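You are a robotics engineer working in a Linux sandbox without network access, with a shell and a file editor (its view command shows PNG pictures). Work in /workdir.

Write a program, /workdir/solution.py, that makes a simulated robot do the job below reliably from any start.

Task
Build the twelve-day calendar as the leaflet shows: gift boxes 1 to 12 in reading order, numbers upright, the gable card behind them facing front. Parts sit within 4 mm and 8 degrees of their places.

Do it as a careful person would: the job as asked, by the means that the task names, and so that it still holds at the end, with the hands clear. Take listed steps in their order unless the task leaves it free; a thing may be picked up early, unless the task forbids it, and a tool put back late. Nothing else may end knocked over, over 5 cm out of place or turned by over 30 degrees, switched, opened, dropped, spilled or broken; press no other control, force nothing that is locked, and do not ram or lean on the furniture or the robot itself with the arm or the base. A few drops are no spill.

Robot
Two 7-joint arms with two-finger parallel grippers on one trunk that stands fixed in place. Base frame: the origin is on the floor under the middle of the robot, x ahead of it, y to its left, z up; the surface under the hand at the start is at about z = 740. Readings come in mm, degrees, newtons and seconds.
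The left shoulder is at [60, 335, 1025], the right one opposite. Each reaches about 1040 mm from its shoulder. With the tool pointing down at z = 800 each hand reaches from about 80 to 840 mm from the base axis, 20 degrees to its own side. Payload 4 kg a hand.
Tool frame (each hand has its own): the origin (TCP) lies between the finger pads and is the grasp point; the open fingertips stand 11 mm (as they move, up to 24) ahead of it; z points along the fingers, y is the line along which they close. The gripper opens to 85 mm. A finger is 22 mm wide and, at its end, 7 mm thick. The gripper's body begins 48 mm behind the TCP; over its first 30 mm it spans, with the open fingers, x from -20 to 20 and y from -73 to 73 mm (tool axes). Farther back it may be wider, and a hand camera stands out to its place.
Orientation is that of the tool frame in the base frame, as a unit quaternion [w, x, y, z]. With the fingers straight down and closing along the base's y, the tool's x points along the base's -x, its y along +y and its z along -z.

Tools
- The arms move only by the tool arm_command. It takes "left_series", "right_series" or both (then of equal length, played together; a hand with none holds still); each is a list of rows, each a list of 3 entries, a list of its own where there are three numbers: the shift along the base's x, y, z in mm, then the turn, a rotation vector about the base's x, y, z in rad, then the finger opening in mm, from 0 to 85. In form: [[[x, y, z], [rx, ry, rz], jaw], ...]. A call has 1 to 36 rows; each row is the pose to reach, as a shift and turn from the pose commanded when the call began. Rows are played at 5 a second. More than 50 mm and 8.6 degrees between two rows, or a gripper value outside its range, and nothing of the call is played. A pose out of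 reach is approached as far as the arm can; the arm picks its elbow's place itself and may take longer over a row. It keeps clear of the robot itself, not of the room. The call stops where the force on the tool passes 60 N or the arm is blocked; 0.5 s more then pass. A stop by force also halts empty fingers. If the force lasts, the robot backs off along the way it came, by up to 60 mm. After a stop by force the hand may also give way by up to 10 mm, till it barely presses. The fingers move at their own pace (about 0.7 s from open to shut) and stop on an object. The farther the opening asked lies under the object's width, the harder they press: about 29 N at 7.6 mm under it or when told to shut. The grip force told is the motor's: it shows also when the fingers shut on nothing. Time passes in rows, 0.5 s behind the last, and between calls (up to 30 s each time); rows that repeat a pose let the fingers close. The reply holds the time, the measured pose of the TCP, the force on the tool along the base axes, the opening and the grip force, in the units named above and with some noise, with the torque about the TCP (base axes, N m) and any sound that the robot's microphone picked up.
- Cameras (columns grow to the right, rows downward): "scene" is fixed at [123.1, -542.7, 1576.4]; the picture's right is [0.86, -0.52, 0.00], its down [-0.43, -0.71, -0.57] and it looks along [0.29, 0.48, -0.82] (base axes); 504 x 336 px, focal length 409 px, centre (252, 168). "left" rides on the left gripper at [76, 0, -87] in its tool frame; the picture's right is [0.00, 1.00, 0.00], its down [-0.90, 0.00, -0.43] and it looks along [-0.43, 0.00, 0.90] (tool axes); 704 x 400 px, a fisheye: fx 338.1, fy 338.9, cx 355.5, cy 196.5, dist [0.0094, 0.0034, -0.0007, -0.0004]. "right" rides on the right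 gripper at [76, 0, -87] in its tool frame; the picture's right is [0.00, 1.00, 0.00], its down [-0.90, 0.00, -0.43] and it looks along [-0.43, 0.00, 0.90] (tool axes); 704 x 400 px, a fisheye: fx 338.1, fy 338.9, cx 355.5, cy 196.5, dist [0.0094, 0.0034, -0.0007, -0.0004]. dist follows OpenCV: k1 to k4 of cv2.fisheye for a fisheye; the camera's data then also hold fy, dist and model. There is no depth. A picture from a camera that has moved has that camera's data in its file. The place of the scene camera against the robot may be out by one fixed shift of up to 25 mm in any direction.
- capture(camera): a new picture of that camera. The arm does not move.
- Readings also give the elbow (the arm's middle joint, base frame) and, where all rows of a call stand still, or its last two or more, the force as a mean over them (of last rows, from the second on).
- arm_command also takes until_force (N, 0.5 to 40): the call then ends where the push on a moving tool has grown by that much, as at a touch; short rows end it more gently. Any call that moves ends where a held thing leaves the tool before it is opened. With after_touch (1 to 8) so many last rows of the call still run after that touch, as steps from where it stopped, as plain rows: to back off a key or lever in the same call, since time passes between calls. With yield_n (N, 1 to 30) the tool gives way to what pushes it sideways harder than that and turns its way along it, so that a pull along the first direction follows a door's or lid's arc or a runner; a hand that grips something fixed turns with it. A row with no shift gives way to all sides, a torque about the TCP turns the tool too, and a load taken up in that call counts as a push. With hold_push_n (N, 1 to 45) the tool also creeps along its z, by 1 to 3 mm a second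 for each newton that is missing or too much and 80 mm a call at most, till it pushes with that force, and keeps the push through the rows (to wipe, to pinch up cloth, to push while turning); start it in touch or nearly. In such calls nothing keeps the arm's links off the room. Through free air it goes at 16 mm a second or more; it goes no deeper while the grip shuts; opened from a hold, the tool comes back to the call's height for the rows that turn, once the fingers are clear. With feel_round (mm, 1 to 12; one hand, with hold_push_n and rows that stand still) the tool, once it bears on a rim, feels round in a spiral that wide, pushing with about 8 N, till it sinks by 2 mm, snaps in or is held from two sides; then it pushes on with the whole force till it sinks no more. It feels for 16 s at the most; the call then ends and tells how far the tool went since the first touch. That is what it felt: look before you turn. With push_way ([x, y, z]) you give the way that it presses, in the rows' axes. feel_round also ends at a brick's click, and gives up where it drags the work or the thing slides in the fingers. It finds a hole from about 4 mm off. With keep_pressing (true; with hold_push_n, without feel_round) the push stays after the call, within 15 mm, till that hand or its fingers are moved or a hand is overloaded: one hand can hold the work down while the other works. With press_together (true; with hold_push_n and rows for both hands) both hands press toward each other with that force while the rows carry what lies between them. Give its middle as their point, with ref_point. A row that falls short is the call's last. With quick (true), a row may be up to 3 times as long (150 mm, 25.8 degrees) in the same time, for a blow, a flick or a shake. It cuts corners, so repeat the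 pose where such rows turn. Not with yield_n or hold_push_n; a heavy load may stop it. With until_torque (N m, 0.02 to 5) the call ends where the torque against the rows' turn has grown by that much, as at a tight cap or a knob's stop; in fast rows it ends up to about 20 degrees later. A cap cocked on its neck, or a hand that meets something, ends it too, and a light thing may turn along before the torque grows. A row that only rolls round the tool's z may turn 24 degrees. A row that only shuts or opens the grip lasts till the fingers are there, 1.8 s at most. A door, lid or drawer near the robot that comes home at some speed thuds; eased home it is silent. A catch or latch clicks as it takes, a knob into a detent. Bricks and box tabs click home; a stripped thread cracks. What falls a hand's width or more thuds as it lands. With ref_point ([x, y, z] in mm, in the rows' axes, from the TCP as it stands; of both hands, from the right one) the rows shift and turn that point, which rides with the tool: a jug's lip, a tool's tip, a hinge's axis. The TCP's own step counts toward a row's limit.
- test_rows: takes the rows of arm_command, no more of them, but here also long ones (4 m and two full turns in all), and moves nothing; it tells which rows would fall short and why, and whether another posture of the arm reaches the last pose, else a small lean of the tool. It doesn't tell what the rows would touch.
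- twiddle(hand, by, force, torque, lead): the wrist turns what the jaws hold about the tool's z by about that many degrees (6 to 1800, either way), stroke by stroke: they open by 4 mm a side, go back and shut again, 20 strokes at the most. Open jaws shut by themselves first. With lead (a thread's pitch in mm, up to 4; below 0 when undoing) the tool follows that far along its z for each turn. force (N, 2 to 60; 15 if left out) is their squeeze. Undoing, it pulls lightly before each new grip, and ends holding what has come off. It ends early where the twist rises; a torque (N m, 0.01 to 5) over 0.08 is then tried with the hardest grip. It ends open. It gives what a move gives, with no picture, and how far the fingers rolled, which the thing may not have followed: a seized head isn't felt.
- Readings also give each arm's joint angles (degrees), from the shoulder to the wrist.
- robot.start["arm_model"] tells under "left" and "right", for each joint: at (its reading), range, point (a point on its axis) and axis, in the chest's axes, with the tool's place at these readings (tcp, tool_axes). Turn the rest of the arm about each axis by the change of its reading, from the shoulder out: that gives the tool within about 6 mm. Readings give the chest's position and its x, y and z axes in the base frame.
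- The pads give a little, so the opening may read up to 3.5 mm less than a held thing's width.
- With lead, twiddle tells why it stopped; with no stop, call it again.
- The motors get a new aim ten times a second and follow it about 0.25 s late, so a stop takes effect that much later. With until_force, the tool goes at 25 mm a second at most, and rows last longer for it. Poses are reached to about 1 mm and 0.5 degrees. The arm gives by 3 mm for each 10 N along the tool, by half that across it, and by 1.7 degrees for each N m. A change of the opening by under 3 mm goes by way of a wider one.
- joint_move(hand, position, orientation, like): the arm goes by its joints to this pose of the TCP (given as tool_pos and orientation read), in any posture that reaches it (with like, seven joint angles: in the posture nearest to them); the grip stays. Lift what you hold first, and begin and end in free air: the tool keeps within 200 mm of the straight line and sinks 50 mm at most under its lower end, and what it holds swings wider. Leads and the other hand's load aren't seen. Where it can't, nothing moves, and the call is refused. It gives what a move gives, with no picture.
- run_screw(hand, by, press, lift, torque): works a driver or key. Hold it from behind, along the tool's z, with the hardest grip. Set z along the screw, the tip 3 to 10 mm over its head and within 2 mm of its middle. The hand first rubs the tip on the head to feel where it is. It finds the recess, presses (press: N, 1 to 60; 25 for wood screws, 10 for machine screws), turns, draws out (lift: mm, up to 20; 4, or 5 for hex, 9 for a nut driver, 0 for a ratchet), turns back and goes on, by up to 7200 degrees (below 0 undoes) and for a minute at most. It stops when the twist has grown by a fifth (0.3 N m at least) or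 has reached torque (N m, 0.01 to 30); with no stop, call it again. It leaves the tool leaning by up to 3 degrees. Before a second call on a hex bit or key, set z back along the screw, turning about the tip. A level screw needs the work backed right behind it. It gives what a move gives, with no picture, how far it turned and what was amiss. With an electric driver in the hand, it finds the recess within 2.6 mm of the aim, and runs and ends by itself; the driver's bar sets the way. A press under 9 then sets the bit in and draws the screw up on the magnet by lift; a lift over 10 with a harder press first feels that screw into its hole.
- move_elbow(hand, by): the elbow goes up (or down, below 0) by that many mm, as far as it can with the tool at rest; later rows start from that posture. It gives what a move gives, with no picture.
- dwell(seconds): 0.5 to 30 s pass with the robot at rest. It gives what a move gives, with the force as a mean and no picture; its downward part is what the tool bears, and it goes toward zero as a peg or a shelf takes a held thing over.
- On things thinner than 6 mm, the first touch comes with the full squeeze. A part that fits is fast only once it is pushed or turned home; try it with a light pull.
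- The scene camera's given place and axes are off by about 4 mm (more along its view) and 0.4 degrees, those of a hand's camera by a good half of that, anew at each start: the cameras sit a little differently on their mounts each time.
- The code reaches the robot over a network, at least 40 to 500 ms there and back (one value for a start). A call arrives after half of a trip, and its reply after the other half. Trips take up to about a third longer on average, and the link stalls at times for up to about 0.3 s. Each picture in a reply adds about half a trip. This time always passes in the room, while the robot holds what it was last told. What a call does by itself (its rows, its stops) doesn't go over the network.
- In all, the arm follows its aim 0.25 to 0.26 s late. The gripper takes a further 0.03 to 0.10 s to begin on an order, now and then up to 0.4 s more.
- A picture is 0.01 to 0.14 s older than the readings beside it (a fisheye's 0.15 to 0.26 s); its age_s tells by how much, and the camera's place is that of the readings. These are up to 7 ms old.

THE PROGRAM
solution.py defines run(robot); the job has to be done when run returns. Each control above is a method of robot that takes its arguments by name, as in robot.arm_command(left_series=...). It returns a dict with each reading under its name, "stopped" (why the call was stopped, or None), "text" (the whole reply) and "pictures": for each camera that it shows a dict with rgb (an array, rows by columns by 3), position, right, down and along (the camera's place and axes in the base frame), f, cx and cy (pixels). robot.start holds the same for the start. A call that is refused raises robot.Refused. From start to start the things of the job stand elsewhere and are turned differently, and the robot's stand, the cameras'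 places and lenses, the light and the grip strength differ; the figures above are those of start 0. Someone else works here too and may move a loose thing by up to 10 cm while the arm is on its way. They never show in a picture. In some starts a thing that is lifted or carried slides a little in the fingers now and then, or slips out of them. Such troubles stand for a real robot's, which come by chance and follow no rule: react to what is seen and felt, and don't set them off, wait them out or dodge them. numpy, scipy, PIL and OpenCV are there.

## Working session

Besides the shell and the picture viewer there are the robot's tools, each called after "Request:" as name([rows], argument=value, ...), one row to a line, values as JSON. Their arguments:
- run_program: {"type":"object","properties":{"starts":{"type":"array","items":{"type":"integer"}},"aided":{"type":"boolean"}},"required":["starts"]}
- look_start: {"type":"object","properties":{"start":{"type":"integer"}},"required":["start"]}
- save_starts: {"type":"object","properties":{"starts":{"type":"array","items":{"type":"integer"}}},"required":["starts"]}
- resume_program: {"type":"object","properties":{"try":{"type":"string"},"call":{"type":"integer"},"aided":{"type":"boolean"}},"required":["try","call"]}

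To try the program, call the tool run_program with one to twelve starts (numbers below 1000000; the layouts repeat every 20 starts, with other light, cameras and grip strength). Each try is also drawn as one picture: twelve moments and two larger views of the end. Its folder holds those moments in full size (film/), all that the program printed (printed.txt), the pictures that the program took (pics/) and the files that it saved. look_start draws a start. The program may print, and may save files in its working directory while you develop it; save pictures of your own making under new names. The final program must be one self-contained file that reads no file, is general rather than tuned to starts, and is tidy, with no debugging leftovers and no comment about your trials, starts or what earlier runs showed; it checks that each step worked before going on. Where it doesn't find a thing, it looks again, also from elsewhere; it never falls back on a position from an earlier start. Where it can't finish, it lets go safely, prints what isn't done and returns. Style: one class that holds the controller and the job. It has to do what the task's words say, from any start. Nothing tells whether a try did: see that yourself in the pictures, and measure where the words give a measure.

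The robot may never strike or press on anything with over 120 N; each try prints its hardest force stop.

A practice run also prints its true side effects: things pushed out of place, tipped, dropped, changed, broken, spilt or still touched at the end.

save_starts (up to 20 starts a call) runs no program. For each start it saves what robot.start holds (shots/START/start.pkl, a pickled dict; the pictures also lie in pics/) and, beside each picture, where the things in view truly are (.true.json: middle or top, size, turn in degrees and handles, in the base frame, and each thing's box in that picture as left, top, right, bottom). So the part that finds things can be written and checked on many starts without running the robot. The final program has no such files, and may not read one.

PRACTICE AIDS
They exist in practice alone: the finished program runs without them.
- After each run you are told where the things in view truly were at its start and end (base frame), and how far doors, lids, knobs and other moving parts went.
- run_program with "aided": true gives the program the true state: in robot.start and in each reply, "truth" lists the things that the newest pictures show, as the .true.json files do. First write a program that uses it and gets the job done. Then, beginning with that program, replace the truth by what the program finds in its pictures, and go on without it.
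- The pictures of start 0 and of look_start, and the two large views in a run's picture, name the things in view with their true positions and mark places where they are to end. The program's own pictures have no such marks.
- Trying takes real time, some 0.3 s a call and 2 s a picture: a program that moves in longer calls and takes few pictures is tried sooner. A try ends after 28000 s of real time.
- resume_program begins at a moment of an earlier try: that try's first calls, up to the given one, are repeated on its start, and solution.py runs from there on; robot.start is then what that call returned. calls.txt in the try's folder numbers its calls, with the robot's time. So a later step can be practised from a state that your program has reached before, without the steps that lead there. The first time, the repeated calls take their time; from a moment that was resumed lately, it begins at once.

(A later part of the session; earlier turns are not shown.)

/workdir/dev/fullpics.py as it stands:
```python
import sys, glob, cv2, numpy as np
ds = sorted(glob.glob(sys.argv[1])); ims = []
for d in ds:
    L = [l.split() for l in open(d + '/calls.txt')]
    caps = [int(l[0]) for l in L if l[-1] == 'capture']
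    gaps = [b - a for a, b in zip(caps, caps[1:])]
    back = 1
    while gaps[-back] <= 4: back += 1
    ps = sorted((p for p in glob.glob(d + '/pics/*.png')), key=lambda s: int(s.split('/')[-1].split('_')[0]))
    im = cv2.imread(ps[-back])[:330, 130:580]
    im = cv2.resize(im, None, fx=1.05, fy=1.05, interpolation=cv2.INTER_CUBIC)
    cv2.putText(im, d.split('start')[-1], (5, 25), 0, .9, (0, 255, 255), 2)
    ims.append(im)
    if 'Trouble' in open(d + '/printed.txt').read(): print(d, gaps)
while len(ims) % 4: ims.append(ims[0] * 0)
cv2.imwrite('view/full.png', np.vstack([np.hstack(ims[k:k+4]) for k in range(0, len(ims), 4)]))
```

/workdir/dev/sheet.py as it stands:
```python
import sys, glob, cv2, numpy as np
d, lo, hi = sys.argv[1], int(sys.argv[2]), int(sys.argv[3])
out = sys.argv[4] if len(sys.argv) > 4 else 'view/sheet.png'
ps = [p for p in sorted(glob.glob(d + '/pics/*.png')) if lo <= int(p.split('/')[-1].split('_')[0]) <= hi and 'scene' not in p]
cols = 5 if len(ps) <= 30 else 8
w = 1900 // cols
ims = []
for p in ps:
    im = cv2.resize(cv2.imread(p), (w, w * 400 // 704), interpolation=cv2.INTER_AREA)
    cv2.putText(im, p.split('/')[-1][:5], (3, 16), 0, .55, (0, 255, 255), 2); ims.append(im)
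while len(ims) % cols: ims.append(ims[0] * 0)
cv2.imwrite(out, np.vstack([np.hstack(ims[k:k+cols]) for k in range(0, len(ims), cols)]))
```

View /workdir/view/full.png

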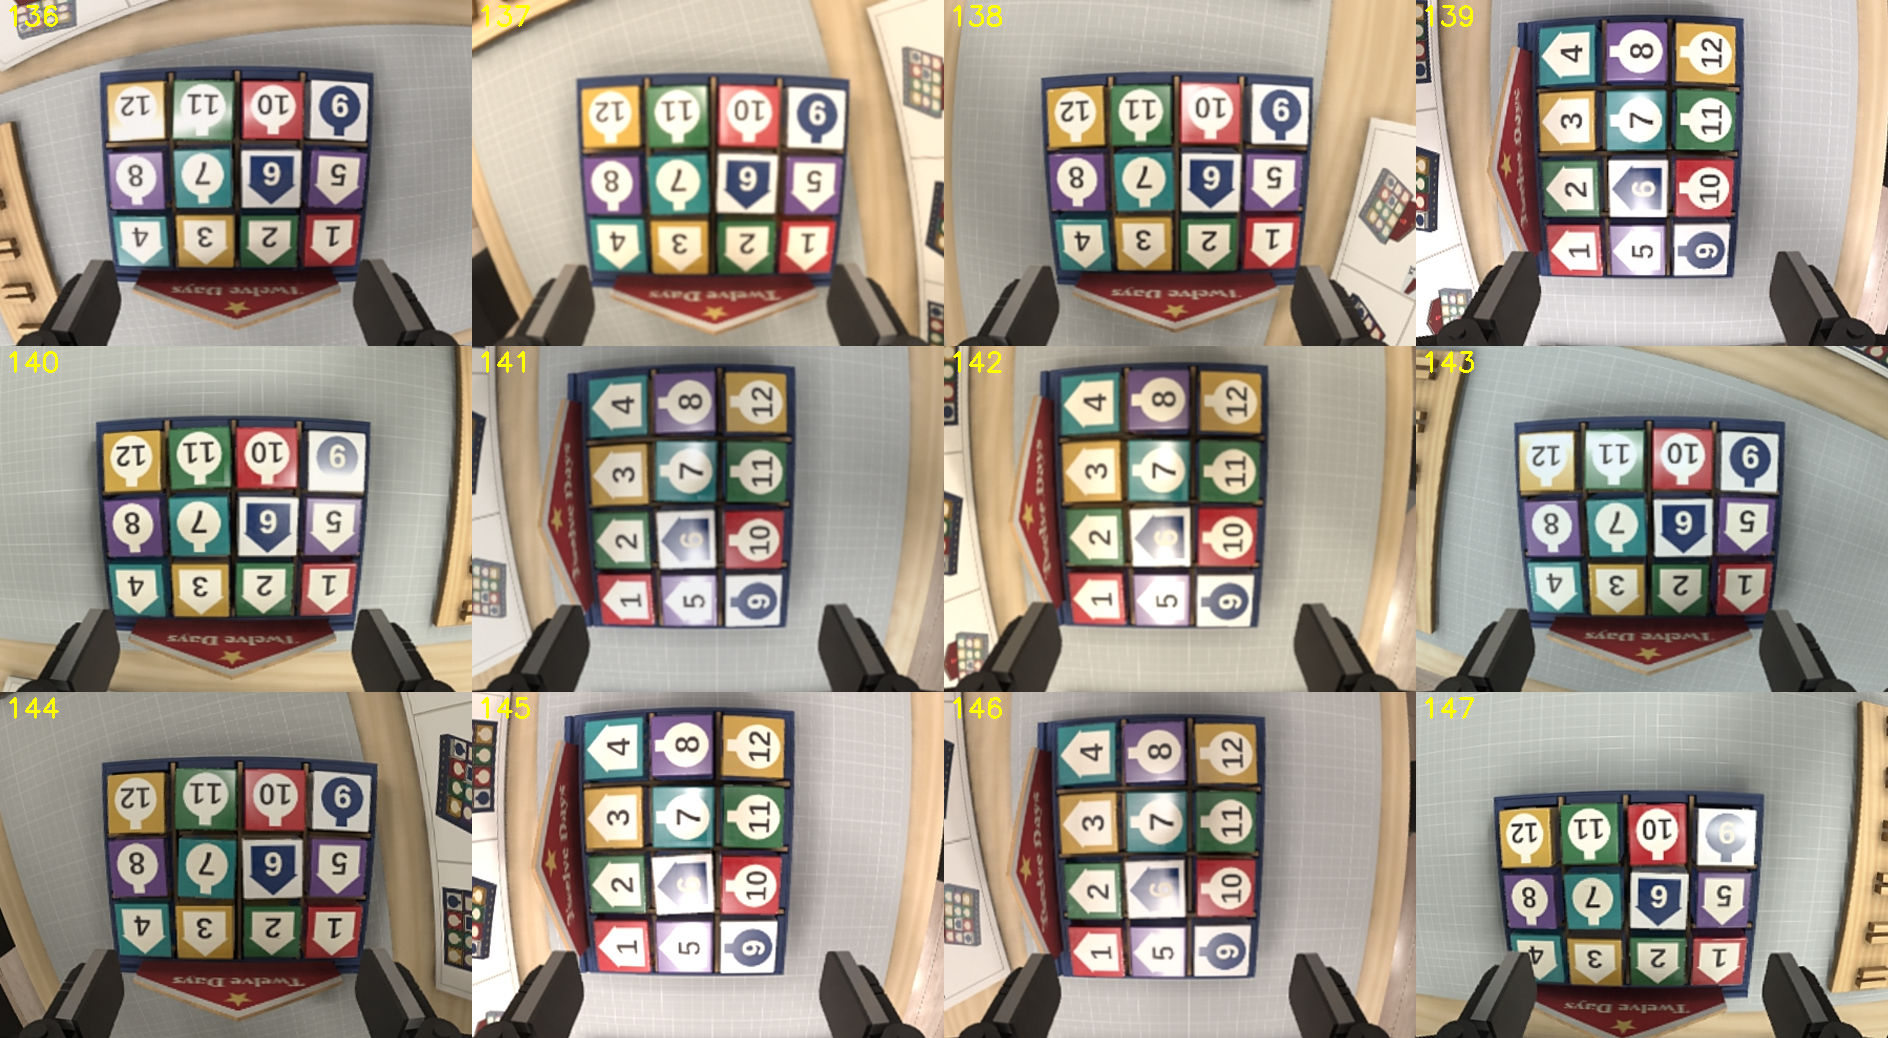

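Request:
run_program(starts=[148,149,150,151,152,153,154,155])

```text
start 148: the program ran to its end; ended at 735 s after 345 calls; force stops 0; side effects: none; picture: runs/044_start148/film.png
truly, at the start (base frame, mm): calendar frame middle [622.0, 21.0, 764.0], turned -89.0 degrees; long divider middle [601.0, 276.0, 773.0], turned -89.0 degrees; long divider middle [651.0, 277.0, 773.0], turned -89.0 degrees; short divider middle [451.0, 273.0, 773.0], turned -89.0 degrees; short divider middle [501.0, 274.0, 773.0], turned -89.0 degrees; short divider middle [551.0, 275.0, 773.0], turned -89.0 degrees; gable card middle [701.0, 278.0, 812.0], turned -89.0 degrees; gift box middle [693.0, -237.0, 769.0], turned 154.0 degrees; gift box middle [543.0, -315.0, 769.0], turned -89.0 degrees; gift box middle [445.0, -107.0, 769.0], turned -170.0 degrees; gift box middle [621.0, -234.0, 769.0], turned -90.0 degrees; gift box middle [455.0, -182.0, 769.0], turned -85.0 degrees; gift box middle [540.0, -155.0, 769.0], turned -91.0 degrees; gift box middle [703.0, -312.0, 769.0], turned -176.0 degrees; gift box middle [608.0, -330.0, 769.0], turned -137.0 degrees; gift box middle [541.0, -235.0, 769.0], turned -87.0 degrees
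truly, at the end (base frame, mm): calendar frame middle [623.0, 19.0, 764.0], turned -89.0 degrees; long divider middle [641.0, 19.0, 767.0], turned -89.0 degrees; long divider middle [592.0, 18.0, 767.0], turned -89.0 degrees; short divider middle [618.0, -30.0, 767.0], turned -179.0 degrees; short divider middle [617.0, 18.0, 767.0], turned -179.0 degrees; short divider middle [616.0, 68.0, 767.0], turned -179.0 degrees; gable card middle [700.0, 21.0, 806.0], turned -89.0 degrees; gift box middle [665.0, 94.0, 775.0], turned -89.0 degrees; gift box middle [665.0, 46.0, 775.0], turned -91.0 degrees; gift box middle [667.0, -4.0, 775.0], turned -88.0 degrees; gift box middle [668.0, -53.0, 775.0], turned -89.0 degrees; gift box middle [615.0, 93.0, 775.0], turned -89.0 degrees; gift box middle [615.0, 43.0, 775.0], turned -88.0 degrees; gift box middle [617.0, -6.0, 775.0], turned -88.0 degrees; gift box middle [618.0, -54.0, 775.0], turned -88.0 degrees; gift box middle [567.0, 92.0, 775.0], turned -89.0 degrees
The calendar is built.

start 149: the program ran to its end; ended at 669 s after 379 calls; force stops 0; side effects: none; picture: runs/044_start149/film.png
truly, at the start (base frame, mm): calendar frame middle [564.0, 58.0, 764.0], turned 2.0 degrees; long divider middle [546.0, 261.0, 773.0], turned -88.0 degrees; long divider middle [596.0, 262.0, 773.0], turned -88.0 degrees; short divider middle [396.0, 255.0, 773.0], turned -88.0 degrees; short divider middle [446.0, 257.0, 773.0], turned -88.0 degrees; short divider middle [496.0, 259.0, 773.0], turned -88.0 degrees; gable card middle [646.0, 264.0, 812.0], turned -88.0 degrees; gift box middle [654.0, -246.0, 769.0], turned -93.0 degrees; gift box middle [497.0, -332.0, 769.0], turned -88.0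 degrees; gift box middle [391.0, -87.0, 769.0], turned -42.0 degrees; gift box middle [574.0, -249.0, 769.0], turned -89.0 degrees; gift box middle [407.0, -200.0, 769.0], turned -84.0 degrees; gift box middle [491.0, -172.0, 769.0], turned -90.0 degrees; gift box middle [657.0, -326.0, 769.0], turned -175.0 degrees; gift box middle [577.0, -329.0, 769.0], turned -91.0 degrees; gift box middle [494.0, -252.0, 769.0], turned -86.0 degrees
truly, at the end (base frame, mm): calendar frame middle [567.0, 57.0, 764.0], turned 2.0 degrees; long divider middle [567.0, 76.0, 767.0], turned -178.0 degrees; long divider middle [568.0, 27.0, 767.0], turned -178.0 degrees; short divider middle [616.0, 53.0, 767.0], turned -88.0 degrees; short divider middle [567.0, 52.0, 767.0], turned -88.0 degrees; short divider middle [518.0, 50.0, 767.0], turned -88.0 degrees; gable card middle [565.0, 135.0, 806.0], turned 2.0 degrees; gift box middle [492.0, 98.0, 775.0], turned 2.0 degrees; gift box middle [541.0, 100.0, 775.0], turned 2.0 degrees; gift box middle [590.0, 101.0, 775.0], turned 2.0 degrees; gift box middle [639.0, 103.0, 775.0], turned 1.0 degrees; gift box middle [493.0, 48.0, 775.0], turned 2.0 degrees; gift box middle [542.0, 51.0, 775.0], turned 0.0 degrees; gift box middle [592.0, 51.0, 775.0], turned 1.0 degrees; gift box middle [641.0, 53.0, 775.0], turned 1.0 degrees; gift box middle [496.0, 0.0, 775.0], turned 2.0 degrees
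The calendar is built.

start 150: the program ran to its end; ended at 642 s after 352 calls; force stops 0; side effects: none; picture: runs/044_start150/film.png
truly, at the start (base frame, mm): calendar frame middle [550.0, -69.0, 764.0], turned 0.0 degrees; long divider middle [497.0, 182.0, 773.0], turned -87.0 degrees; long divider middle [547.0, 184.0, 773.0], turned -87.0 degrees; short divider middle [348.0, 176.0, 773.0], turned -87.0 degrees; short divider middle [398.0, 178.0, 773.0], turned -87.0 degrees; short divider middle [448.0, 180.0, 773.0], turned -87.0 degrees; gable card middle [597.0, 187.0, 812.0], turned -87.0 degrees; gift box middle [610.0, -323.0, 769.0], turned -92.0 degrees; gift box middle [453.0, -410.0, 769.0], turned -87.0 degrees; gift box middle [356.0, -139.0, 769.0], turned 8.0 degrees; gift box middle [544.0, -327.0, 769.0], turned 9.0 degrees; gift box middle [363.0, -279.0, 769.0], turned -83.0 degrees; gift box middle [446.0, -250.0, 769.0], turned -89.0 degrees; gift box middle [613.0, -403.0, 769.0], turned -174.0 degrees; gift box middle [533.0, -407.0, 769.0], turned -90.0 degrees; gift box middle [466.0, -315.0, 769.0], turned 103.0 degrees
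truly, at the end (base frame, mm): calendar frame middle [548.0, -66.0, 764.0], turned 1.0 degrees; long divider middle [548.0, -48.0, 767.0], turned -179.0 degrees; long divider middle [549.0, -97.0, 767.0], turned -179.0 degrees; short divider middle [597.0, -72.0, 767.0], turned -89.0 degrees; short divider middle [548.0, -73.0, 767.0], turned -89.0 degrees; short divider middle [499.0, -73.0, 767.0], turned -89.0 degrees; gable card middle [548.0, 11.0, 806.0], turned 1.0 degrees; gift box middle [474.0, -25.0, 775.0], turned 1.0 degrees; gift box middle [522.0, -24.0, 775.0], turned 1.0 degrees; gift box middle [571.0, -22.0, 775.0], turned 1.0 degrees; gift box middle [620.0, -23.0, 775.0], turned 1.0 degrees; gift box middle [474.0, -72.0, 775.0], turned 0.0 degrees; gift box middle [523.0, -73.0, 775.0], turned 1.0 degrees; gift box middle [573.0, -72.0, 775.0], turned 2.0 degrees; gift box middle [621.0, -72.0, 775.0], turned 1.0 degrees; gift box middle [476.0, -122.0, 775.0], turned 1.0 degrees
The calendar is built.

start 151: the program ran to its end; ended at 638 s after 339 calls; force stops 0; side effects: none; picture: runs/044_start151/film.png
truly, at the start (base frame, mm): calendar frame middle [487.0, -54.0, 764.0], turned -85.0 degrees; long divider middle [451.0, 204.0, 773.0], turned -89.0 degrees; long divider middle [501.0, 205.0, 773.0], turned -89.0 degrees; short divider middle [301.0, 202.0, 773.0], turned -89.0 degrees; short divider middle [351.0, 203.0, 773.0], turned -89.0 degrees; short divider middle [401.0, 203.0, 773.0], turned -89.0 degrees; gable card middle [551.0, 205.0, 812.0], turned -89.0 degrees; gift box middle [548.0, -305.0, 769.0], turned -94.0 degrees; gift box middle [389.0, -387.0, 769.0], turned -89.0 degrees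; gift box middle [305.0, -164.0, 769.0], turned 81.0 degrees; gift box middle [468.0, -306.0, 769.0], turned -90.0 degrees; gift box middle [303.0, -253.0, 769.0], turned -85.0 degrees; gift box middle [387.0, -227.0, 769.0], turned -91.0 degrees; gift box middle [568.0, -383.0, 769.0], turned 115.0 degrees; gift box middle [454.0, -370.0, 769.0], turned -111.0 degrees; gift box middle [388.0, -307.0, 769.0], turned -87.0 degrees
truly, at the end (base frame, mm): calendar frame middle [485.0, -55.0, 764.0], turned -85.0 degrees; long divider middle [504.0, -54.0, 767.0], turned -85.0 degrees; long divider middle [455.0, -58.0, 767.0], turned -85.0 degrees; short divider middle [484.0, -105.0, 767.0], turned 5.0 degrees; short divider middle [479.0, -56.0, 767.0], turned -175.0 degrees; short divider middle [475.0, -8.0, 767.0], turned -175.0 degrees; gable card middle [562.0, -49.0, 806.0], turned -85.0 degrees; gift box middle [522.0, 21.0, 775.0], turned -85.0 degrees; gift box middle [525.0, -28.0, 775.0], turned -84.0 degrees; gift box middle [532.0, -76.0, 775.0], turned -84.0 degrees; gift box middle [535.0, -125.0, 775.0], turned -85.0 degrees; gift box middle [473.0, 17.0, 775.0], turned -84.0 degrees; gift box middle [479.0, -33.0, 775.0], turned -85.0 degrees; gift box middle [482.0, -80.0, 775.0], turned -85.0 degrees; gift box middle [487.0, -130.0, 775.0], turned -86.0 degrees; gift box middle [424.0, 13.0, 775.0], turned -85.0 degrees
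The calendar is built.

start 152: the program ran to its end; ended at 1090 s after 495 calls; force stops 0; side effects: none; picture: runs/044_start152/film.png
truly, at the start (base frame, mm): calendar frame middle [581.0, 73.0, 764.0], turned -92.0 degrees; long divider middle [573.0, 328.0, 773.0], turned -92.0 degrees; long divider middle [623.0, 327.0, 773.0], turned -92.0 degrees; short divider middle [423.0, 333.0, 773.0], turned -92.0 degrees; short divider middle [473.0, 331.0, 773.0], turned -92.0 degrees; short divider middle [523.0, 330.0, 773.0], turned -92.0 degrees; gable card middle [672.0, 326.0, 812.0], turned -92.0 degrees; gift box middle [648.0, -184.0, 769.0], turned -97.0 degrees; gift box middle [473.0, -251.0, 769.0], turned 11.0 degrees; gift box middle [406.0, -9.0, 769.0], turned -11.0 degrees; gift box middle [568.0, -182.0, 769.0], turned -93.0 degrees; gift box middle [405.0, -122.0, 769.0], turned -88.0 degrees; gift box middle [471.0, -82.0, 769.0], turned -178.0 degrees; gift box middle [646.0, -264.0, 769.0], turned -179.0 degrees; gift box middle [566.0, -262.0, 769.0], turned -95.0 degrees; gift box middle [488.0, -180.0, 769.0], turned -90.0 degrees
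truly, at the end (base frame, mm): calendar frame middle [579.0, 72.0, 764.0], turned -91.0 degrees; long divider middle [598.0, 71.0, 767.0], turned -91.0 degrees; long divider middle [549.0, 72.0, 767.0], turned -91.0 degrees; short divider middle [572.0, 23.0, 767.0], turned 179.0 degrees; short divider middle [573.0, 72.0, 767.0], turned 179.0 degrees; short divider middle [574.0, 121.0, 767.0], turned 179.0 degrees; gable card middle [657.0, 71.0, 806.0], turned -91.0 degrees; gift box middle [624.0, 143.0, 775.0], turned -92.0 degrees; gift box middle [622.0, 97.0, 775.0], turned -91.0 degrees; gift box middle [622.0, 46.0, 775.0], turned -91.0 degrees; gift box middle [621.0, -3.0, 775.0], turned -91.0 degrees; gift box middle [575.0, 145.0, 775.0], turned -91.0 degrees; gift box middle [574.0, 96.0, 775.0], turned -91.0 degrees; gift box middle [573.0, 47.0, 775.0], turned -92.0 degrees; gift box middle [571.0, -1.0, 775.0], turned -91.0 degrees; gift box middle [527.0, 145.0, 775.0], turned -91.0 degrees
Trouble: a part has slipped out of the fingers.
Trouble: the gable card is not to be found.
The calendar is built.

start 153: the program ran to its end; ended at 642 s after 338 calls; force stops 0; side effects: none; picture: runs/044_start153/film.png
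truly, at the start (base frame, mm): calendar frame middle [480.0, 28.0, 764.0], turned -92.0 degrees; long divider middle [471.0, 284.0, 773.0], turned -92.0 degrees; long divider middle [521.0, 282.0, 773.0], turned -92.0 degrees; short divider middle [321.0, 288.0, 773.0], turned -92.0 degrees; short divider middle [371.0, 286.0, 773.0], turned -92.0 degrees; short divider middle [421.0, 285.0, 773.0], turned -92.0 degrees; gable card middle [571.0, 281.0, 812.0], turned -92.0 degrees; gift box middle [537.0, -243.0, 769.0], turned 10.0 degrees; gift box middle [385.0, -304.0, 769.0], turned -92.0 degrees; gift box middle [290.0, -98.0, 769.0], turned -68.0 degrees; gift box middle [467.0, -227.0, 769.0], turned -93.0 degrees; gift box middle [304.0, -167.0, 769.0], turned -88.0 degrees; gift box middle [389.0, -144.0, 769.0], turned -94.0 degrees; gift box middle [545.0, -309.0, 769.0], turned -179.0 degrees; gift box middle [465.0, -307.0, 769.0], turned -95.0 degrees; gift box middle [367.0, -236.0, 769.0], turned -71.0 degrees
truly, at the end (base frame, mm): calendar frame middle [480.0, 28.0, 764.0], turned -91.0 degrees; long divider middle [498.0, 28.0, 767.0], turned -91.0 degrees; long divider middle [449.0, 29.0, 767.0], turned -91.0 degrees; short divider middle [473.0, -20.0, 767.0], turned 179.0 degrees; short divider middle [474.0, 28.0, 767.0], turned 179.0 degrees; short divider middle [475.0, 77.0, 767.0], turned 179.0 degrees; gable card middle [557.0, 26.0, 806.0], turned -91.0 degrees; gift box middle [524.0, 100.0, 775.0], turned -92.0 degrees; gift box middle [523.0, 51.0, 775.0], turned -91.0 degrees; gift box middle [522.0, 2.0, 775.0], turned -92.0 degrees; gift box middle [522.0, -46.0, 775.0], turned -91.0 degrees; gift box middle [474.0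, 100.0, 775.0], turned -91.0 degrees; gift box middle [474.0, 53.0, 775.0], turned -92.0 degrees; gift box middle [473.0, 4.0, 775.0], turned -92.0 degrees; gift box middle [472.0, -46.0, 775.0], turned -94.0 degrees; gift box middle [426.0, 103.0, 775.0], turned -92.0 degrees
The calendar is built.

start 154: the program ran to its end; ended at 662 s after 349 calls; force stops 0; side effects: none; picture: runs/044_start154/film.png
truly, at the start (base frame, mm): calendar frame middle [536.0, 38.0, 764.0], turned -99.0 degrees; long divider middle [525.0, 271.0, 773.0], turned -91.0 degrees; long divider middle [575.0, 271.0, 773.0], turned -91.0 degrees; short divider middle [375.0, 273.0, 773.0], turned -91.0 degrees; short divider middle [425.0, 272.0, 773.0], turned -91.0 degrees; short divider middle [475.0, 272.0, 773.0], turned -91.0 degrees; gable card middle [625.0, 270.0, 812.0], turned -91.0 degrees; gift box middle [596.0, -238.0, 769.0], turned 5.0 degrees; gift box middle [448.0, -318.0, 769.0], turned -91.0 degrees; gift box middle [360.0, -71.0, 769.0], turned 34.0 degrees; gift box middle [529.0, -239.0, 769.0], turned -92.0 degrees; gift box middle [351.0, -173.0, 769.0], turned -72.0 degrees; gift box middle [450.0, -158.0, 769.0], turned -93.0 degrees; gift box middle [608.0, -320.0, 769.0], turned -178.0 degrees; gift box middle [528.0, -319.0, 769.0], turned -94.0 degrees; gift box middle [449.0, -238.0, 769.0], turned -89.0 degrees
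truly, at the end (base frame, mm): calendar frame middle [535.0, 38.0, 764.0], turned -99.0 degrees; long divider middle [553.0, 35.0, 767.0], turned -99.0 degrees; long divider middle [504.0, 43.0, 767.0], turned -99.0 degrees; short divider middle [521.0, -10.0, 767.0], turned 171.0 degrees; short divider middle [528.0, 39.0, 767.0], turned 171.0 degrees; short divider middle [537.0, 88.0, 767.0], turned 171.0 degrees; gable card middle [611.0, 26.0, 806.0], turned -99.0 degrees; gift box middle [589.0, 104.0, 775.0], turned -99.0 degrees; gift box middle [581.0, 56.0, 775.0], turned -99.0 degrees; gift box middle [575.0, 7.0, 775.0], turned -99.0 degrees; gift box middle [566.0, -42.0, 775.0], turned -99.0 degrees; gift box middle [540.0, 112.0, 775.0], turned -99.0 degrees; gift box middle [533.0, 63.0, 775.0], turned -99.0 degrees; gift box middle [525.0, 15.0, 775.0], turned -98.0 degrees; gift box middle [517.0, -34.0, 775.0], turned -100.0 degrees; gift box middle [492.0, 120.0, 775.0], turned -99.0 degrees
The calendar is built.

start 155: the program ran to its end; ended at 609 s after 349 calls; force stops 0; side effects: none; picture: runs/044_start155/film.png
truly, at the start (base frame, mm): calendar frame middle [559.0, 124.0, 764.0], turned -2.0 degrees; long divider middle [501.0, 356.0, 773.0], turned -90.0 degrees; long divider middle [551.0, 356.0, 773.0], turned -90.0 degrees; short divider middle [351.0, 356.0, 773.0], turned -90.0 degrees; short divider middle [401.0, 356.0, 773.0], turned -90.0 degrees; short divider middle [451.0, 356.0, 773.0], turned -90.0 degrees; gable card middle [601.0, 355.0, 812.0], turned -90.0 degrees; gift box middle [590.0, -154.0, 769.0], turned -95.0 degrees; gift box middle [430.0, -234.0, 769.0], turned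 -90.0 degrees; gift box middle [345.0, 41.0, 769.0], turned 5.0 degrees; gift box middle [510.0, -154.0, 769.0], turned -91.0 degrees; gift box middle [327.0, -84.0, 769.0], turned 46.0 degrees; gift box middle [436.0, -86.0, 769.0], turned 102.0 degrees; gift box middle [590.0, -234.0, 769.0], turned -177.0 degrees; gift box middle [516.0, -223.0, 769.0], turned -176.0 degrees; gift box middle [430.0, -154.0, 769.0], turned -88.0 degrees
truly, at the end (base frame, mm): calendar frame middle [561.0, 125.0, 764.0], turned -2.0 degrees; long divider middle [562.0, 143.0, 767.0], turned 178.0 degrees; long divider middle [560.0, 94.0, 767.0], turned 178.0 degrees; short divider middle [609.0, 117.0, 767.0], turned -92.0 degrees; short divider middle [561.0, 118.0, 767.0], turned -92.0 degrees; short divider middle [512.0, 119.0, 767.0], turned -92.0 degrees; gable card middle [563.0, 202.0, 806.0], turned -2.0 degrees; gift box middle [489.0, 169.0, 775.0], turned -2.0 degrees; gift box middle [537.0, 168.0, 775.0], turned -1.0 degrees; gift box middle [586.0, 168.0, 775.0], turned -2.0 degrees; gift box middle [636.0, 166.0, 775.0], turned -1.0 degrees; gift box middle [488.0, 121.0, 775.0], turned -2.0 degrees; gift box middle [536.0, 119.0, 775.0], turned -2.0 degrees; gift box middle [585.0, 117.0, 775.0], turned -2.0 degrees; gift box middle [634.0, 116.0, 775.0], turned -2.0 degrees; gift box middle [487.0, 71.0, 775.0], turned -1.0 degrees
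The calendar is built.
```

```bash
cd /workdir; cat > dev/slip.py <<'E'
import sys, glob, cv2, numpy as np
rows=[]
for d in sys.argv[1:]:
    L = [l.split() for l in open(d + '/calls.txt')]
    caps = [int(l[0]) for l in L if l[-1] == 'capture']
    g = [b - a for a, b in zip(caps, caps[1:])]
    ps = sorted(glob.glob(d + '/pics/*.png'), key=lambda s: int(s.split('/')[-1].split('_')[0]))[-len(caps):]
    k = next(i for i in range(20, len(g) - 1) if g[i] >= 9 and g[i + 1] <= 4 and g[i - 1] <= 5)
    ims=[]
    for p in ps[k:k + 5]:
        im = cv2.resize(cv2.imread(p), (380, 216), interpolation=cv2.INTER_AREA)
        cv2.putText(im, d[-3:] + ' ' + p.split('/')[-1][:5], (3, 16), 0, .55, (0, 255, 255), 2); ims.append(im)
    rows.append(np.hstack(ims))
cv2.imwrite('view/slip.png', np.vstack(rows))
E
python3 dev/slip.py runs/043_start137 runs/043_start146 runs/029_start127; python3 dev/fullpics.py 'runs/044_*'
```

```text
runs/044_start152 [2, 4, 2, 3, 2, 4, 2, 3, 2, 2, 8, 10, 8, 10, 8, 10, 8, 10, 8, 12, 6, 7, 3, 6, 7, 3, 6, 7, 3, 6, 7, 3, 6, 7, 3, 6, 7, 3, 6, 7, 3, 6, 7, 3, 6, 7, 3, 6, 7, 3, 6, 7, 3, 6, 7, 5, 10, 2, 2, 2, 2, 4, 2, 2, 2, 5, 2, 2, 2, 4, 4, 4, 4, 4, 2, 4, 2, 2, 2, 5, 2, 2, 2, 5, 2, 2, 2, 5, 2, 2, 2, 5, 8, 9, 5, 5, 2, 2, 2, 2, 2, 4, 2, 2, 2, 11, 9]
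```

View /workdir/view/slip.png

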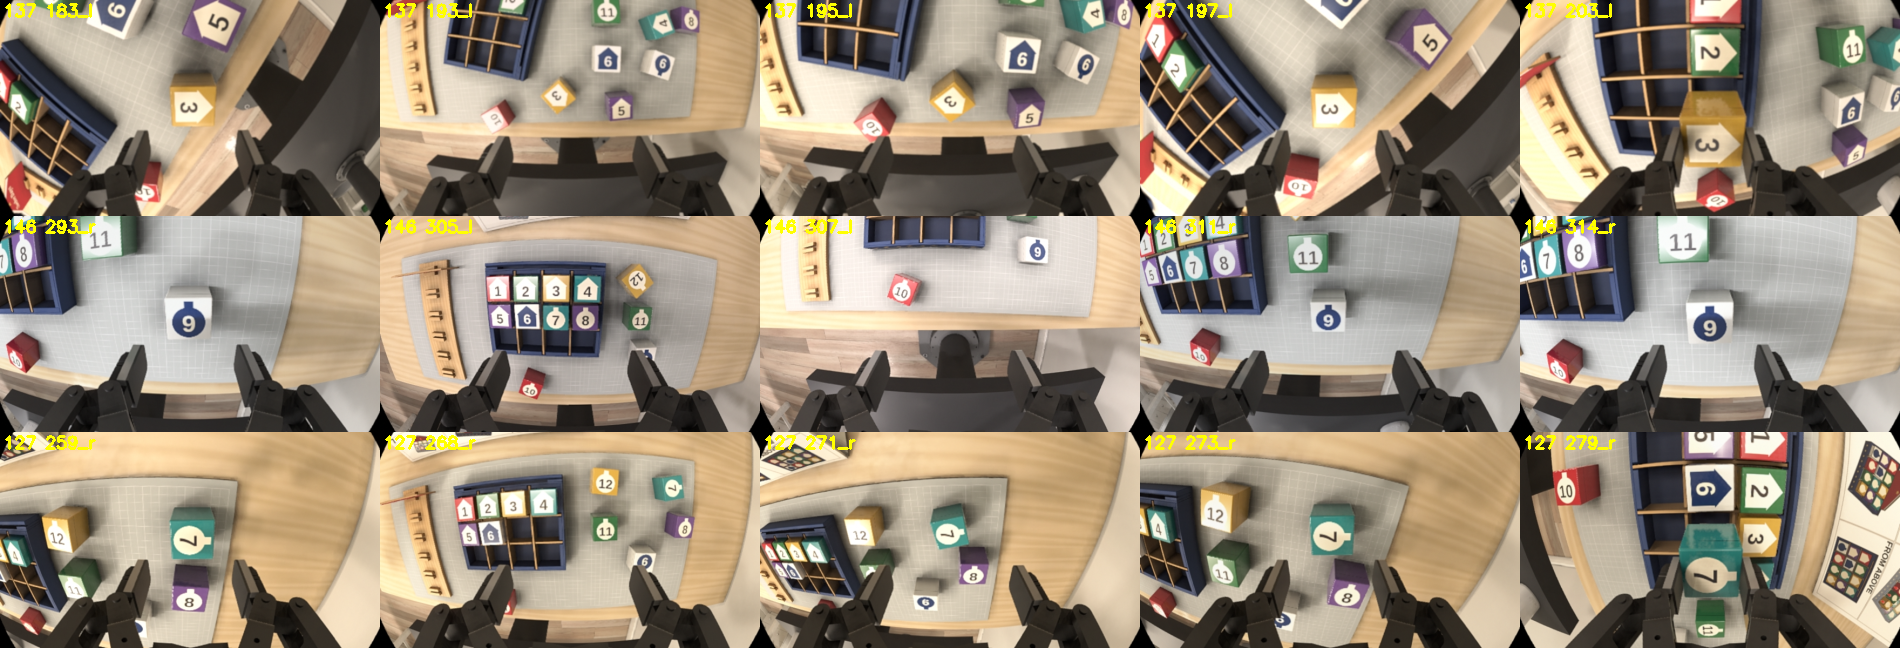

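View /workdir/view/full.png

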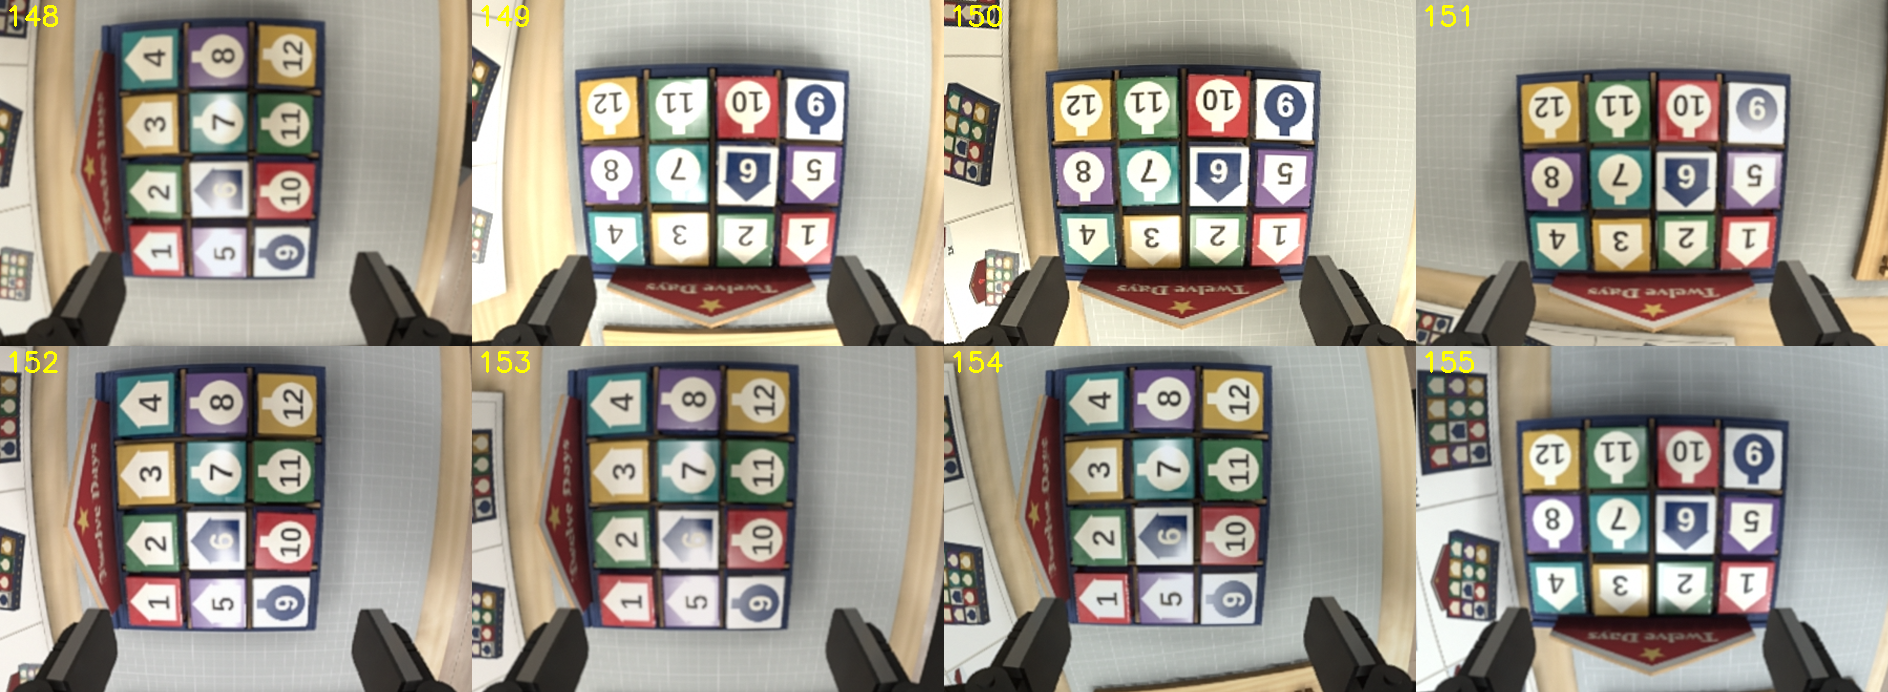

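```bash
cd /workdir; ls runs/044_start152/pics/*.png | sed 's/.*\///' | sort -n | tail -50 | tr '\n' ' '; python3 dev/sheet.py runs/044_start152 365 600; cat src/e_hunt.py
```

```text
373_left.png 376_left.png 378_left.png 380_left.png 384_left.png 386_left.png 388_left.png 390_left.png 396_left.png 398_left.png 400_left.png 402_left.png 406_right.png 411_left.png 415_right.png 419_left.png 423_right.png 425_right.png 430_left.png 432_left.png 434_left.png 436_left.png 442_left.png 444_left.png 446_left.png 448_left.png 454_left.png 456_left.png 458_left.png 460_left.png 466_left.png 468_left.png 470_left.png 472_left.png 477_left.png 485_left.png 495_left.png 500_left.png 505_left.png 507_left.png 509_left.png 511_left.png 513_left.png 516_left.png 520_left.png 522_left.png 524_left.png 526_left.png 538_left.png 547_left.png     # ------------------------------------------------------------------ finding fallen parts

    def woodwork(self):
        """The corners of the rack and of the parts known to stand in it or in the frame."""
        bodies = [placed(self.rack, block(RACK_X, RACK_Y, 0, -RACK_BOARD))]
        for slot, kind in enumerate(RACK_ORDER):
            where = self.rack @ self.rack_place(slot)
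            bodies.append(placed(where, block(15, 8, 14)))
            steps = CARD_TOP[:8, ::2] + (0, 6) if kind == 'card' else PLATE_OUTLINE[kind][2:]
            bodies += [placed(where, block(x, 2, z)) for x, z in steps if slot in self.racked]
        return bodies + [placed(self.frame @ self.divider_place(axis, line),
                                block(PLATE_OUTLINE[('short', 'long')[axis]][1][0], 2, DEPTH))
                         for axis, line in self.walls if 0 < line < 4 - axis]

    def relief(self):
        """A map of the heights of all known things, and of the leaflet that leans behind them."""
        mat = np.insert(self.work_area[:, 0].astype(float), 2, MAT_Z, axis=1)
        hollow = block(2 * PITCH - 1.5, 1.5 * PITCH - 1.5, FLOOR) + (0, GRID_Y, 0)
        bodies = [mat, placed(self.frame, FRAME.corners), placed(self.frame, hollow),
                  *self.woodwork(), *(placed(where, BOX_CORNERS) for where in self.boxes.values())]
        behind = MAP_CORNER[0] + MAP_STEP * np.arange(MAP_SIZE[1]) - mat[:, 0].max() - 70
        heights = np.tile(np.float32(TABLE_Z + np.clip(2 * behind, 0, 300)), (MAP_SIZE[0], 1))
        for corners in bodies:
            cells = ((corners[:, :2] - MAP_CORNER) / MAP_STEP * 16).round().astype(np.int32)
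            cv2.fillPoly(heights, [cv2.convexHull(cells)], corners[:, 2].max(), shift=4)
        return heights

    @staticmethod
    def clearance(heights, points):
        cells = ((points[..., :2] - MAP_CORNER) / MAP_STEP).round().astype(int)
        cells = cells.clip(0, np.array(MAP_SIZE[::-1]) - 1)
        return points[..., 2] - heights[cells[..., 1], cells[..., 0]]

    def paint(self, view, colour):
        """Layers of a view: log colours, likeness to a colour, novelty, and the free pixels."""
        logs = np.log(cv2.GaussianBlur(view.rgb, (0, 0), .8) + 4.)
        red, green, blue = np.moveaxis(logs, -1, 0)
        a, b = 2 * red - green - blue, np.sqrt(3) * (green - blue)
        tint, hue = np.hypot(a, b), np.degrees(np.arctan2(b, a))
        if colour == 'white':
            level = np.median(green[tint < np.percentile(tint, 25)])
            like = np.clip(2 - tint / .15, 0, 1) * np.clip(.7 + 2 * (green - level), .2, 1)
        else:
            least = {'yellow': .7, 'wood': .4}.get(colour, .15)
            like = np.clip((tint - least) / .25, 0, 1)
            like *= np.exp(-(wrap(hue - HUE[colour]) / 25) ** 2)
        unknown = copy.deepcopy(view)
        for corners in self.woodwork() if colour == 'wood' else ():
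            self.hide(unknown, corners, 2)
        return np.dstack([logs, like, unknown.free, view.free]).astype(np.float32)

    def look_up(self, view, layers, points):
        spots = (self.project(view, points) + .5).astype(int)
        spots = spots.clip(0, np.array(layers.shape[1::-1]) - 1)
        return layers[spots[..., 1], spots[..., 0]]

    def rate(self, painted, tops, part, gap, turns, centres):
        """For many poses of a part, how well its colour ends at the edges that would be seen."""
        probes = np.vstack([part.points + shift * part.outward for shift in (-min(gap, 3), gap)])
        total = weight = 0
        for view, layers in painted:
            eye = np.einsum('nji,nj->ni', turns, view.eye[:3, 3] - centres)
            facing = np.maximum(np.abs(eye) - part.half, 0) / np.linalg.norm(eye, axis=1)[:, None]
            sides = np.where(np.isin(range(3), part.axes), np.sign(eye), 1)
            points = probes @ (turns * sides[:, None]).transpose(0, 2, 1) + centres[:, None]
            inner, outer = np.split(self.look_up(view, layers, points), 2, axis=1)
            like, novel, seen = np.moveaxis(inner[..., 3:], -1, 0)
            step = inner[..., :3] - outer[..., :3]
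            if part.colour == 'white':
                contrast = np.clip(step.max(-1) / .15, 0, 1)
            else:
                contrast = np.clip(np.abs(step).max(-1) / .3, 0, 1) * (1 - .5 * outer[..., 3])
            exposed = np.clip(1 + self.clearance(tops, points[:, :len(part.axes)]) / 15, .1, 1)
            counts = facing[:, part.axes] * seen * outer[..., 5] * exposed * (.2 + .8 * novel)
            total = total + (counts * like * contrast * (.5 + .5 * novel)).mean(1)
            weight = weight + counts.mean(1)
        return total / (weight + .12 * len(painted) ** .5)

    def hunt(self, views, heights, part, near, radius, count=30000):
        """The pose of the middle of a part, however it lies, and its score (at most 1).

        Poses are drawn where the views show its colour, and the best are bred in narrowing steps.
        """
        dice = self.dice
        painted = [(view, self.paint(view, part.colour)) for view in views]
        tops = cv2.dilate(heights, np.ones((9, 9), np.uint8))
        span = np.arange(-radius, radius + 1, 5.)
        cloud = grid(near[0] + span, near[1] + span, MAT_Z + np.arange(part.half.min() - 4, 85, 5.))
        cloud = cloud[self.clearance(heights, cloud) > -5]
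        odds = 0
        for view, layers in painted:
            blurred = cv2.GaussianBlur(layers[..., 3:], (0, 0), max(part.half.min() / 2, 2))
            like, novel, seen = self.look_up(view, blurred, cloud).T
            odds = odds + np.log(.03 + np.where(seen > .7, like * (.2 + .8 * novel), .25))
        off_mat = self.clearance(tops, cloud) > cloud[:, 2] - MAT_Z + 1
        odds = np.exp(2 * odds / len(views) ** .5) * np.where(off_mat, .1, 1)
        angles = dice.uniform(-180, 180, (count, 3))
        thin = part.half.min() < 5
        if thin:
            angles[:, 1] = dice.normal(0, 10, count)
            angles[::2, 2] = 0
        else:
            angles[::2, 1:] = 0
        turns = Rotation.from_euler('ZYX', angles, degrees=True).as_matrix()
        within = thin * part.half * dice.uniform(-.8, .8, (count, 3))
        centres = dice.choice(cloud, count, p=odds / odds.sum())
        centres -= np.einsum('nij,nj->ni', turns, within)
        levers = 1.4 * np.maximum(np.roll(part.half, 1), np.roll(part.half, 2))
        brood = 1
        for keep, spread in zip((300, 150, 80, 40, 20, 8, 4, 1), (7, 5, 4, 3, 2, 1.5, 1, 0)):
            scores = self.rate(painted, tops, part, 2.5 + spread / 2, turns, centres)
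            sunk = part.half.min() - self.clearance(heights, centres)
            scores *= np.clip(1 + (8 - sunk) / 10, 0, 1)
            best = scores.reshape(-1, brood).argmax(1) + np.arange(0, len(scores), brood)
            best = best[np.argsort(-scores[best])[:keep]]
            brood = min(9000 // keep, 300)
            size = spread * dice.uniform(.3, 1, (keep * brood, 1))
            size[::brood] = 0
            centres = np.repeat(centres[best], brood, 0) + size * dice.normal(size=(len(size), 3))
            wobble = Rotation.from_rotvec(size / levers * dice.normal(size=centres.shape))
            turns = np.repeat(turns[best], brood, 0) @ wobble.as_matrix()
        where = pose(*centres[0])
        where[:3, :3] = turns[0]
        return where, scores[best[0]]

    def locate(self, figures, heights, near, name):
        """Looks for a fallen part near a point, then all over; gives its middle and close views."""
        def best(views, point, radius):
            return max((self.hunt(views, heights, part, point, radius) for part in figures),
                       key=lambda find: find[1])

        views = self.circle(near, 300, heights)
        for attempt, radius in enumerate((200, 450, 200, 450, 300)):
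            where, _ = best(views, near, radius)
            close = self.circle(where[:3, 3], 215, heights)
            where, score = best(close, where[:3, 3], 45)
            if score > .45:
                return where, close
            views += close + (list(self.sweep(near)) if attempt == 0 else [])
        raise RuntimeError(f'{name} is not to be found')

    def settled(self, middle, heights):
        """A thin part's middle, made quite level if it lies about flat on what is under it."""
        x, y, z, yaw, _, roll = coords(middle)
        rest = max(z - self.clearance(heights, middle[:3, 3]), MAT_Z) + 1.5
        if abs(z - rest) < 2.5 and abs(abs(roll) - 90) < 12:
            return pose(x, y, rest, yaw, 0, 90 * np.sign(roll))
        return middle

    def locate_plate(self, kind, heights):
        """The pose of a fallen part, with its notched edge or its red face told from the other."""
        def notched(where):
            xs, z = NOTCHES[kind]
            lines = placed(where, [grid(np.arange(x - 6, x + 6.1), (0,), (z,)) for x in xs])
            return sum((np.ptp(np.log(colours + 4).mean(2), axis=1) * seen.all(1)).sum()
                       for colours, seen in (self.colours(view, lines) for view in views))

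        def red_in_front(where):
            patch = placed(where, grid(range(-60, 61, 10), (0,), (-35, -20)))
            return sum((self.likeness(self.colours(view, patch)[0], 'red').mean() - .5)
                       * -np.sign(offset(where, view.eye)[1]) for view in views)

        name = 'the ' + NAMES[kind]
        middle, views = self.locate(PLATE_FIGURES[kind], heights, self.last_held, name)
        down = pose(z=-PLATE_OUTLINE[kind][-1][1] / 2)
        if kind == 'card':
            middle = max((middle, middle @ pose(yaw=180)), key=red_in_front)
        else:
            where, _ = self.fit_outline(views, middle @ down, [PLATE[kind]], FALLEN, (6, 3))
            middle = where @ np.linalg.inv(down)
            middle = max((middle, middle @ pose(roll=180)), key=notched)
        return self.settled(middle, heights) @ down

    def label_side(self, views, middle, number):
        """A fallen box's middle with z out of its label, which lies below if no view shows it."""
        best = (.4, min((middle @ turn for turn in CUBE_TURNS), key=lambda where: where[2, 2]))
        for view, turn in product(views, CUBE_TURNS):
            lid = middle @ turn @ pose(z=BOX_HEIGHT / 2)
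            toward = offset(lid, view.eye)[:3]
            if toward[2] > .3 * np.linalg.norm(toward):
                lid, _ = self.fit_outline([view], lid, [LABEL[number]],
                                          (2, 2, FIXED, 2, FIXED, FIXED), (5, 2))
                match, shades = self.read_lid(view, lid, number)
                if match > best[0] and self.colour_match(shades, number) > .3:
                    best = (match, middle @ turn)
        return best[1]
```

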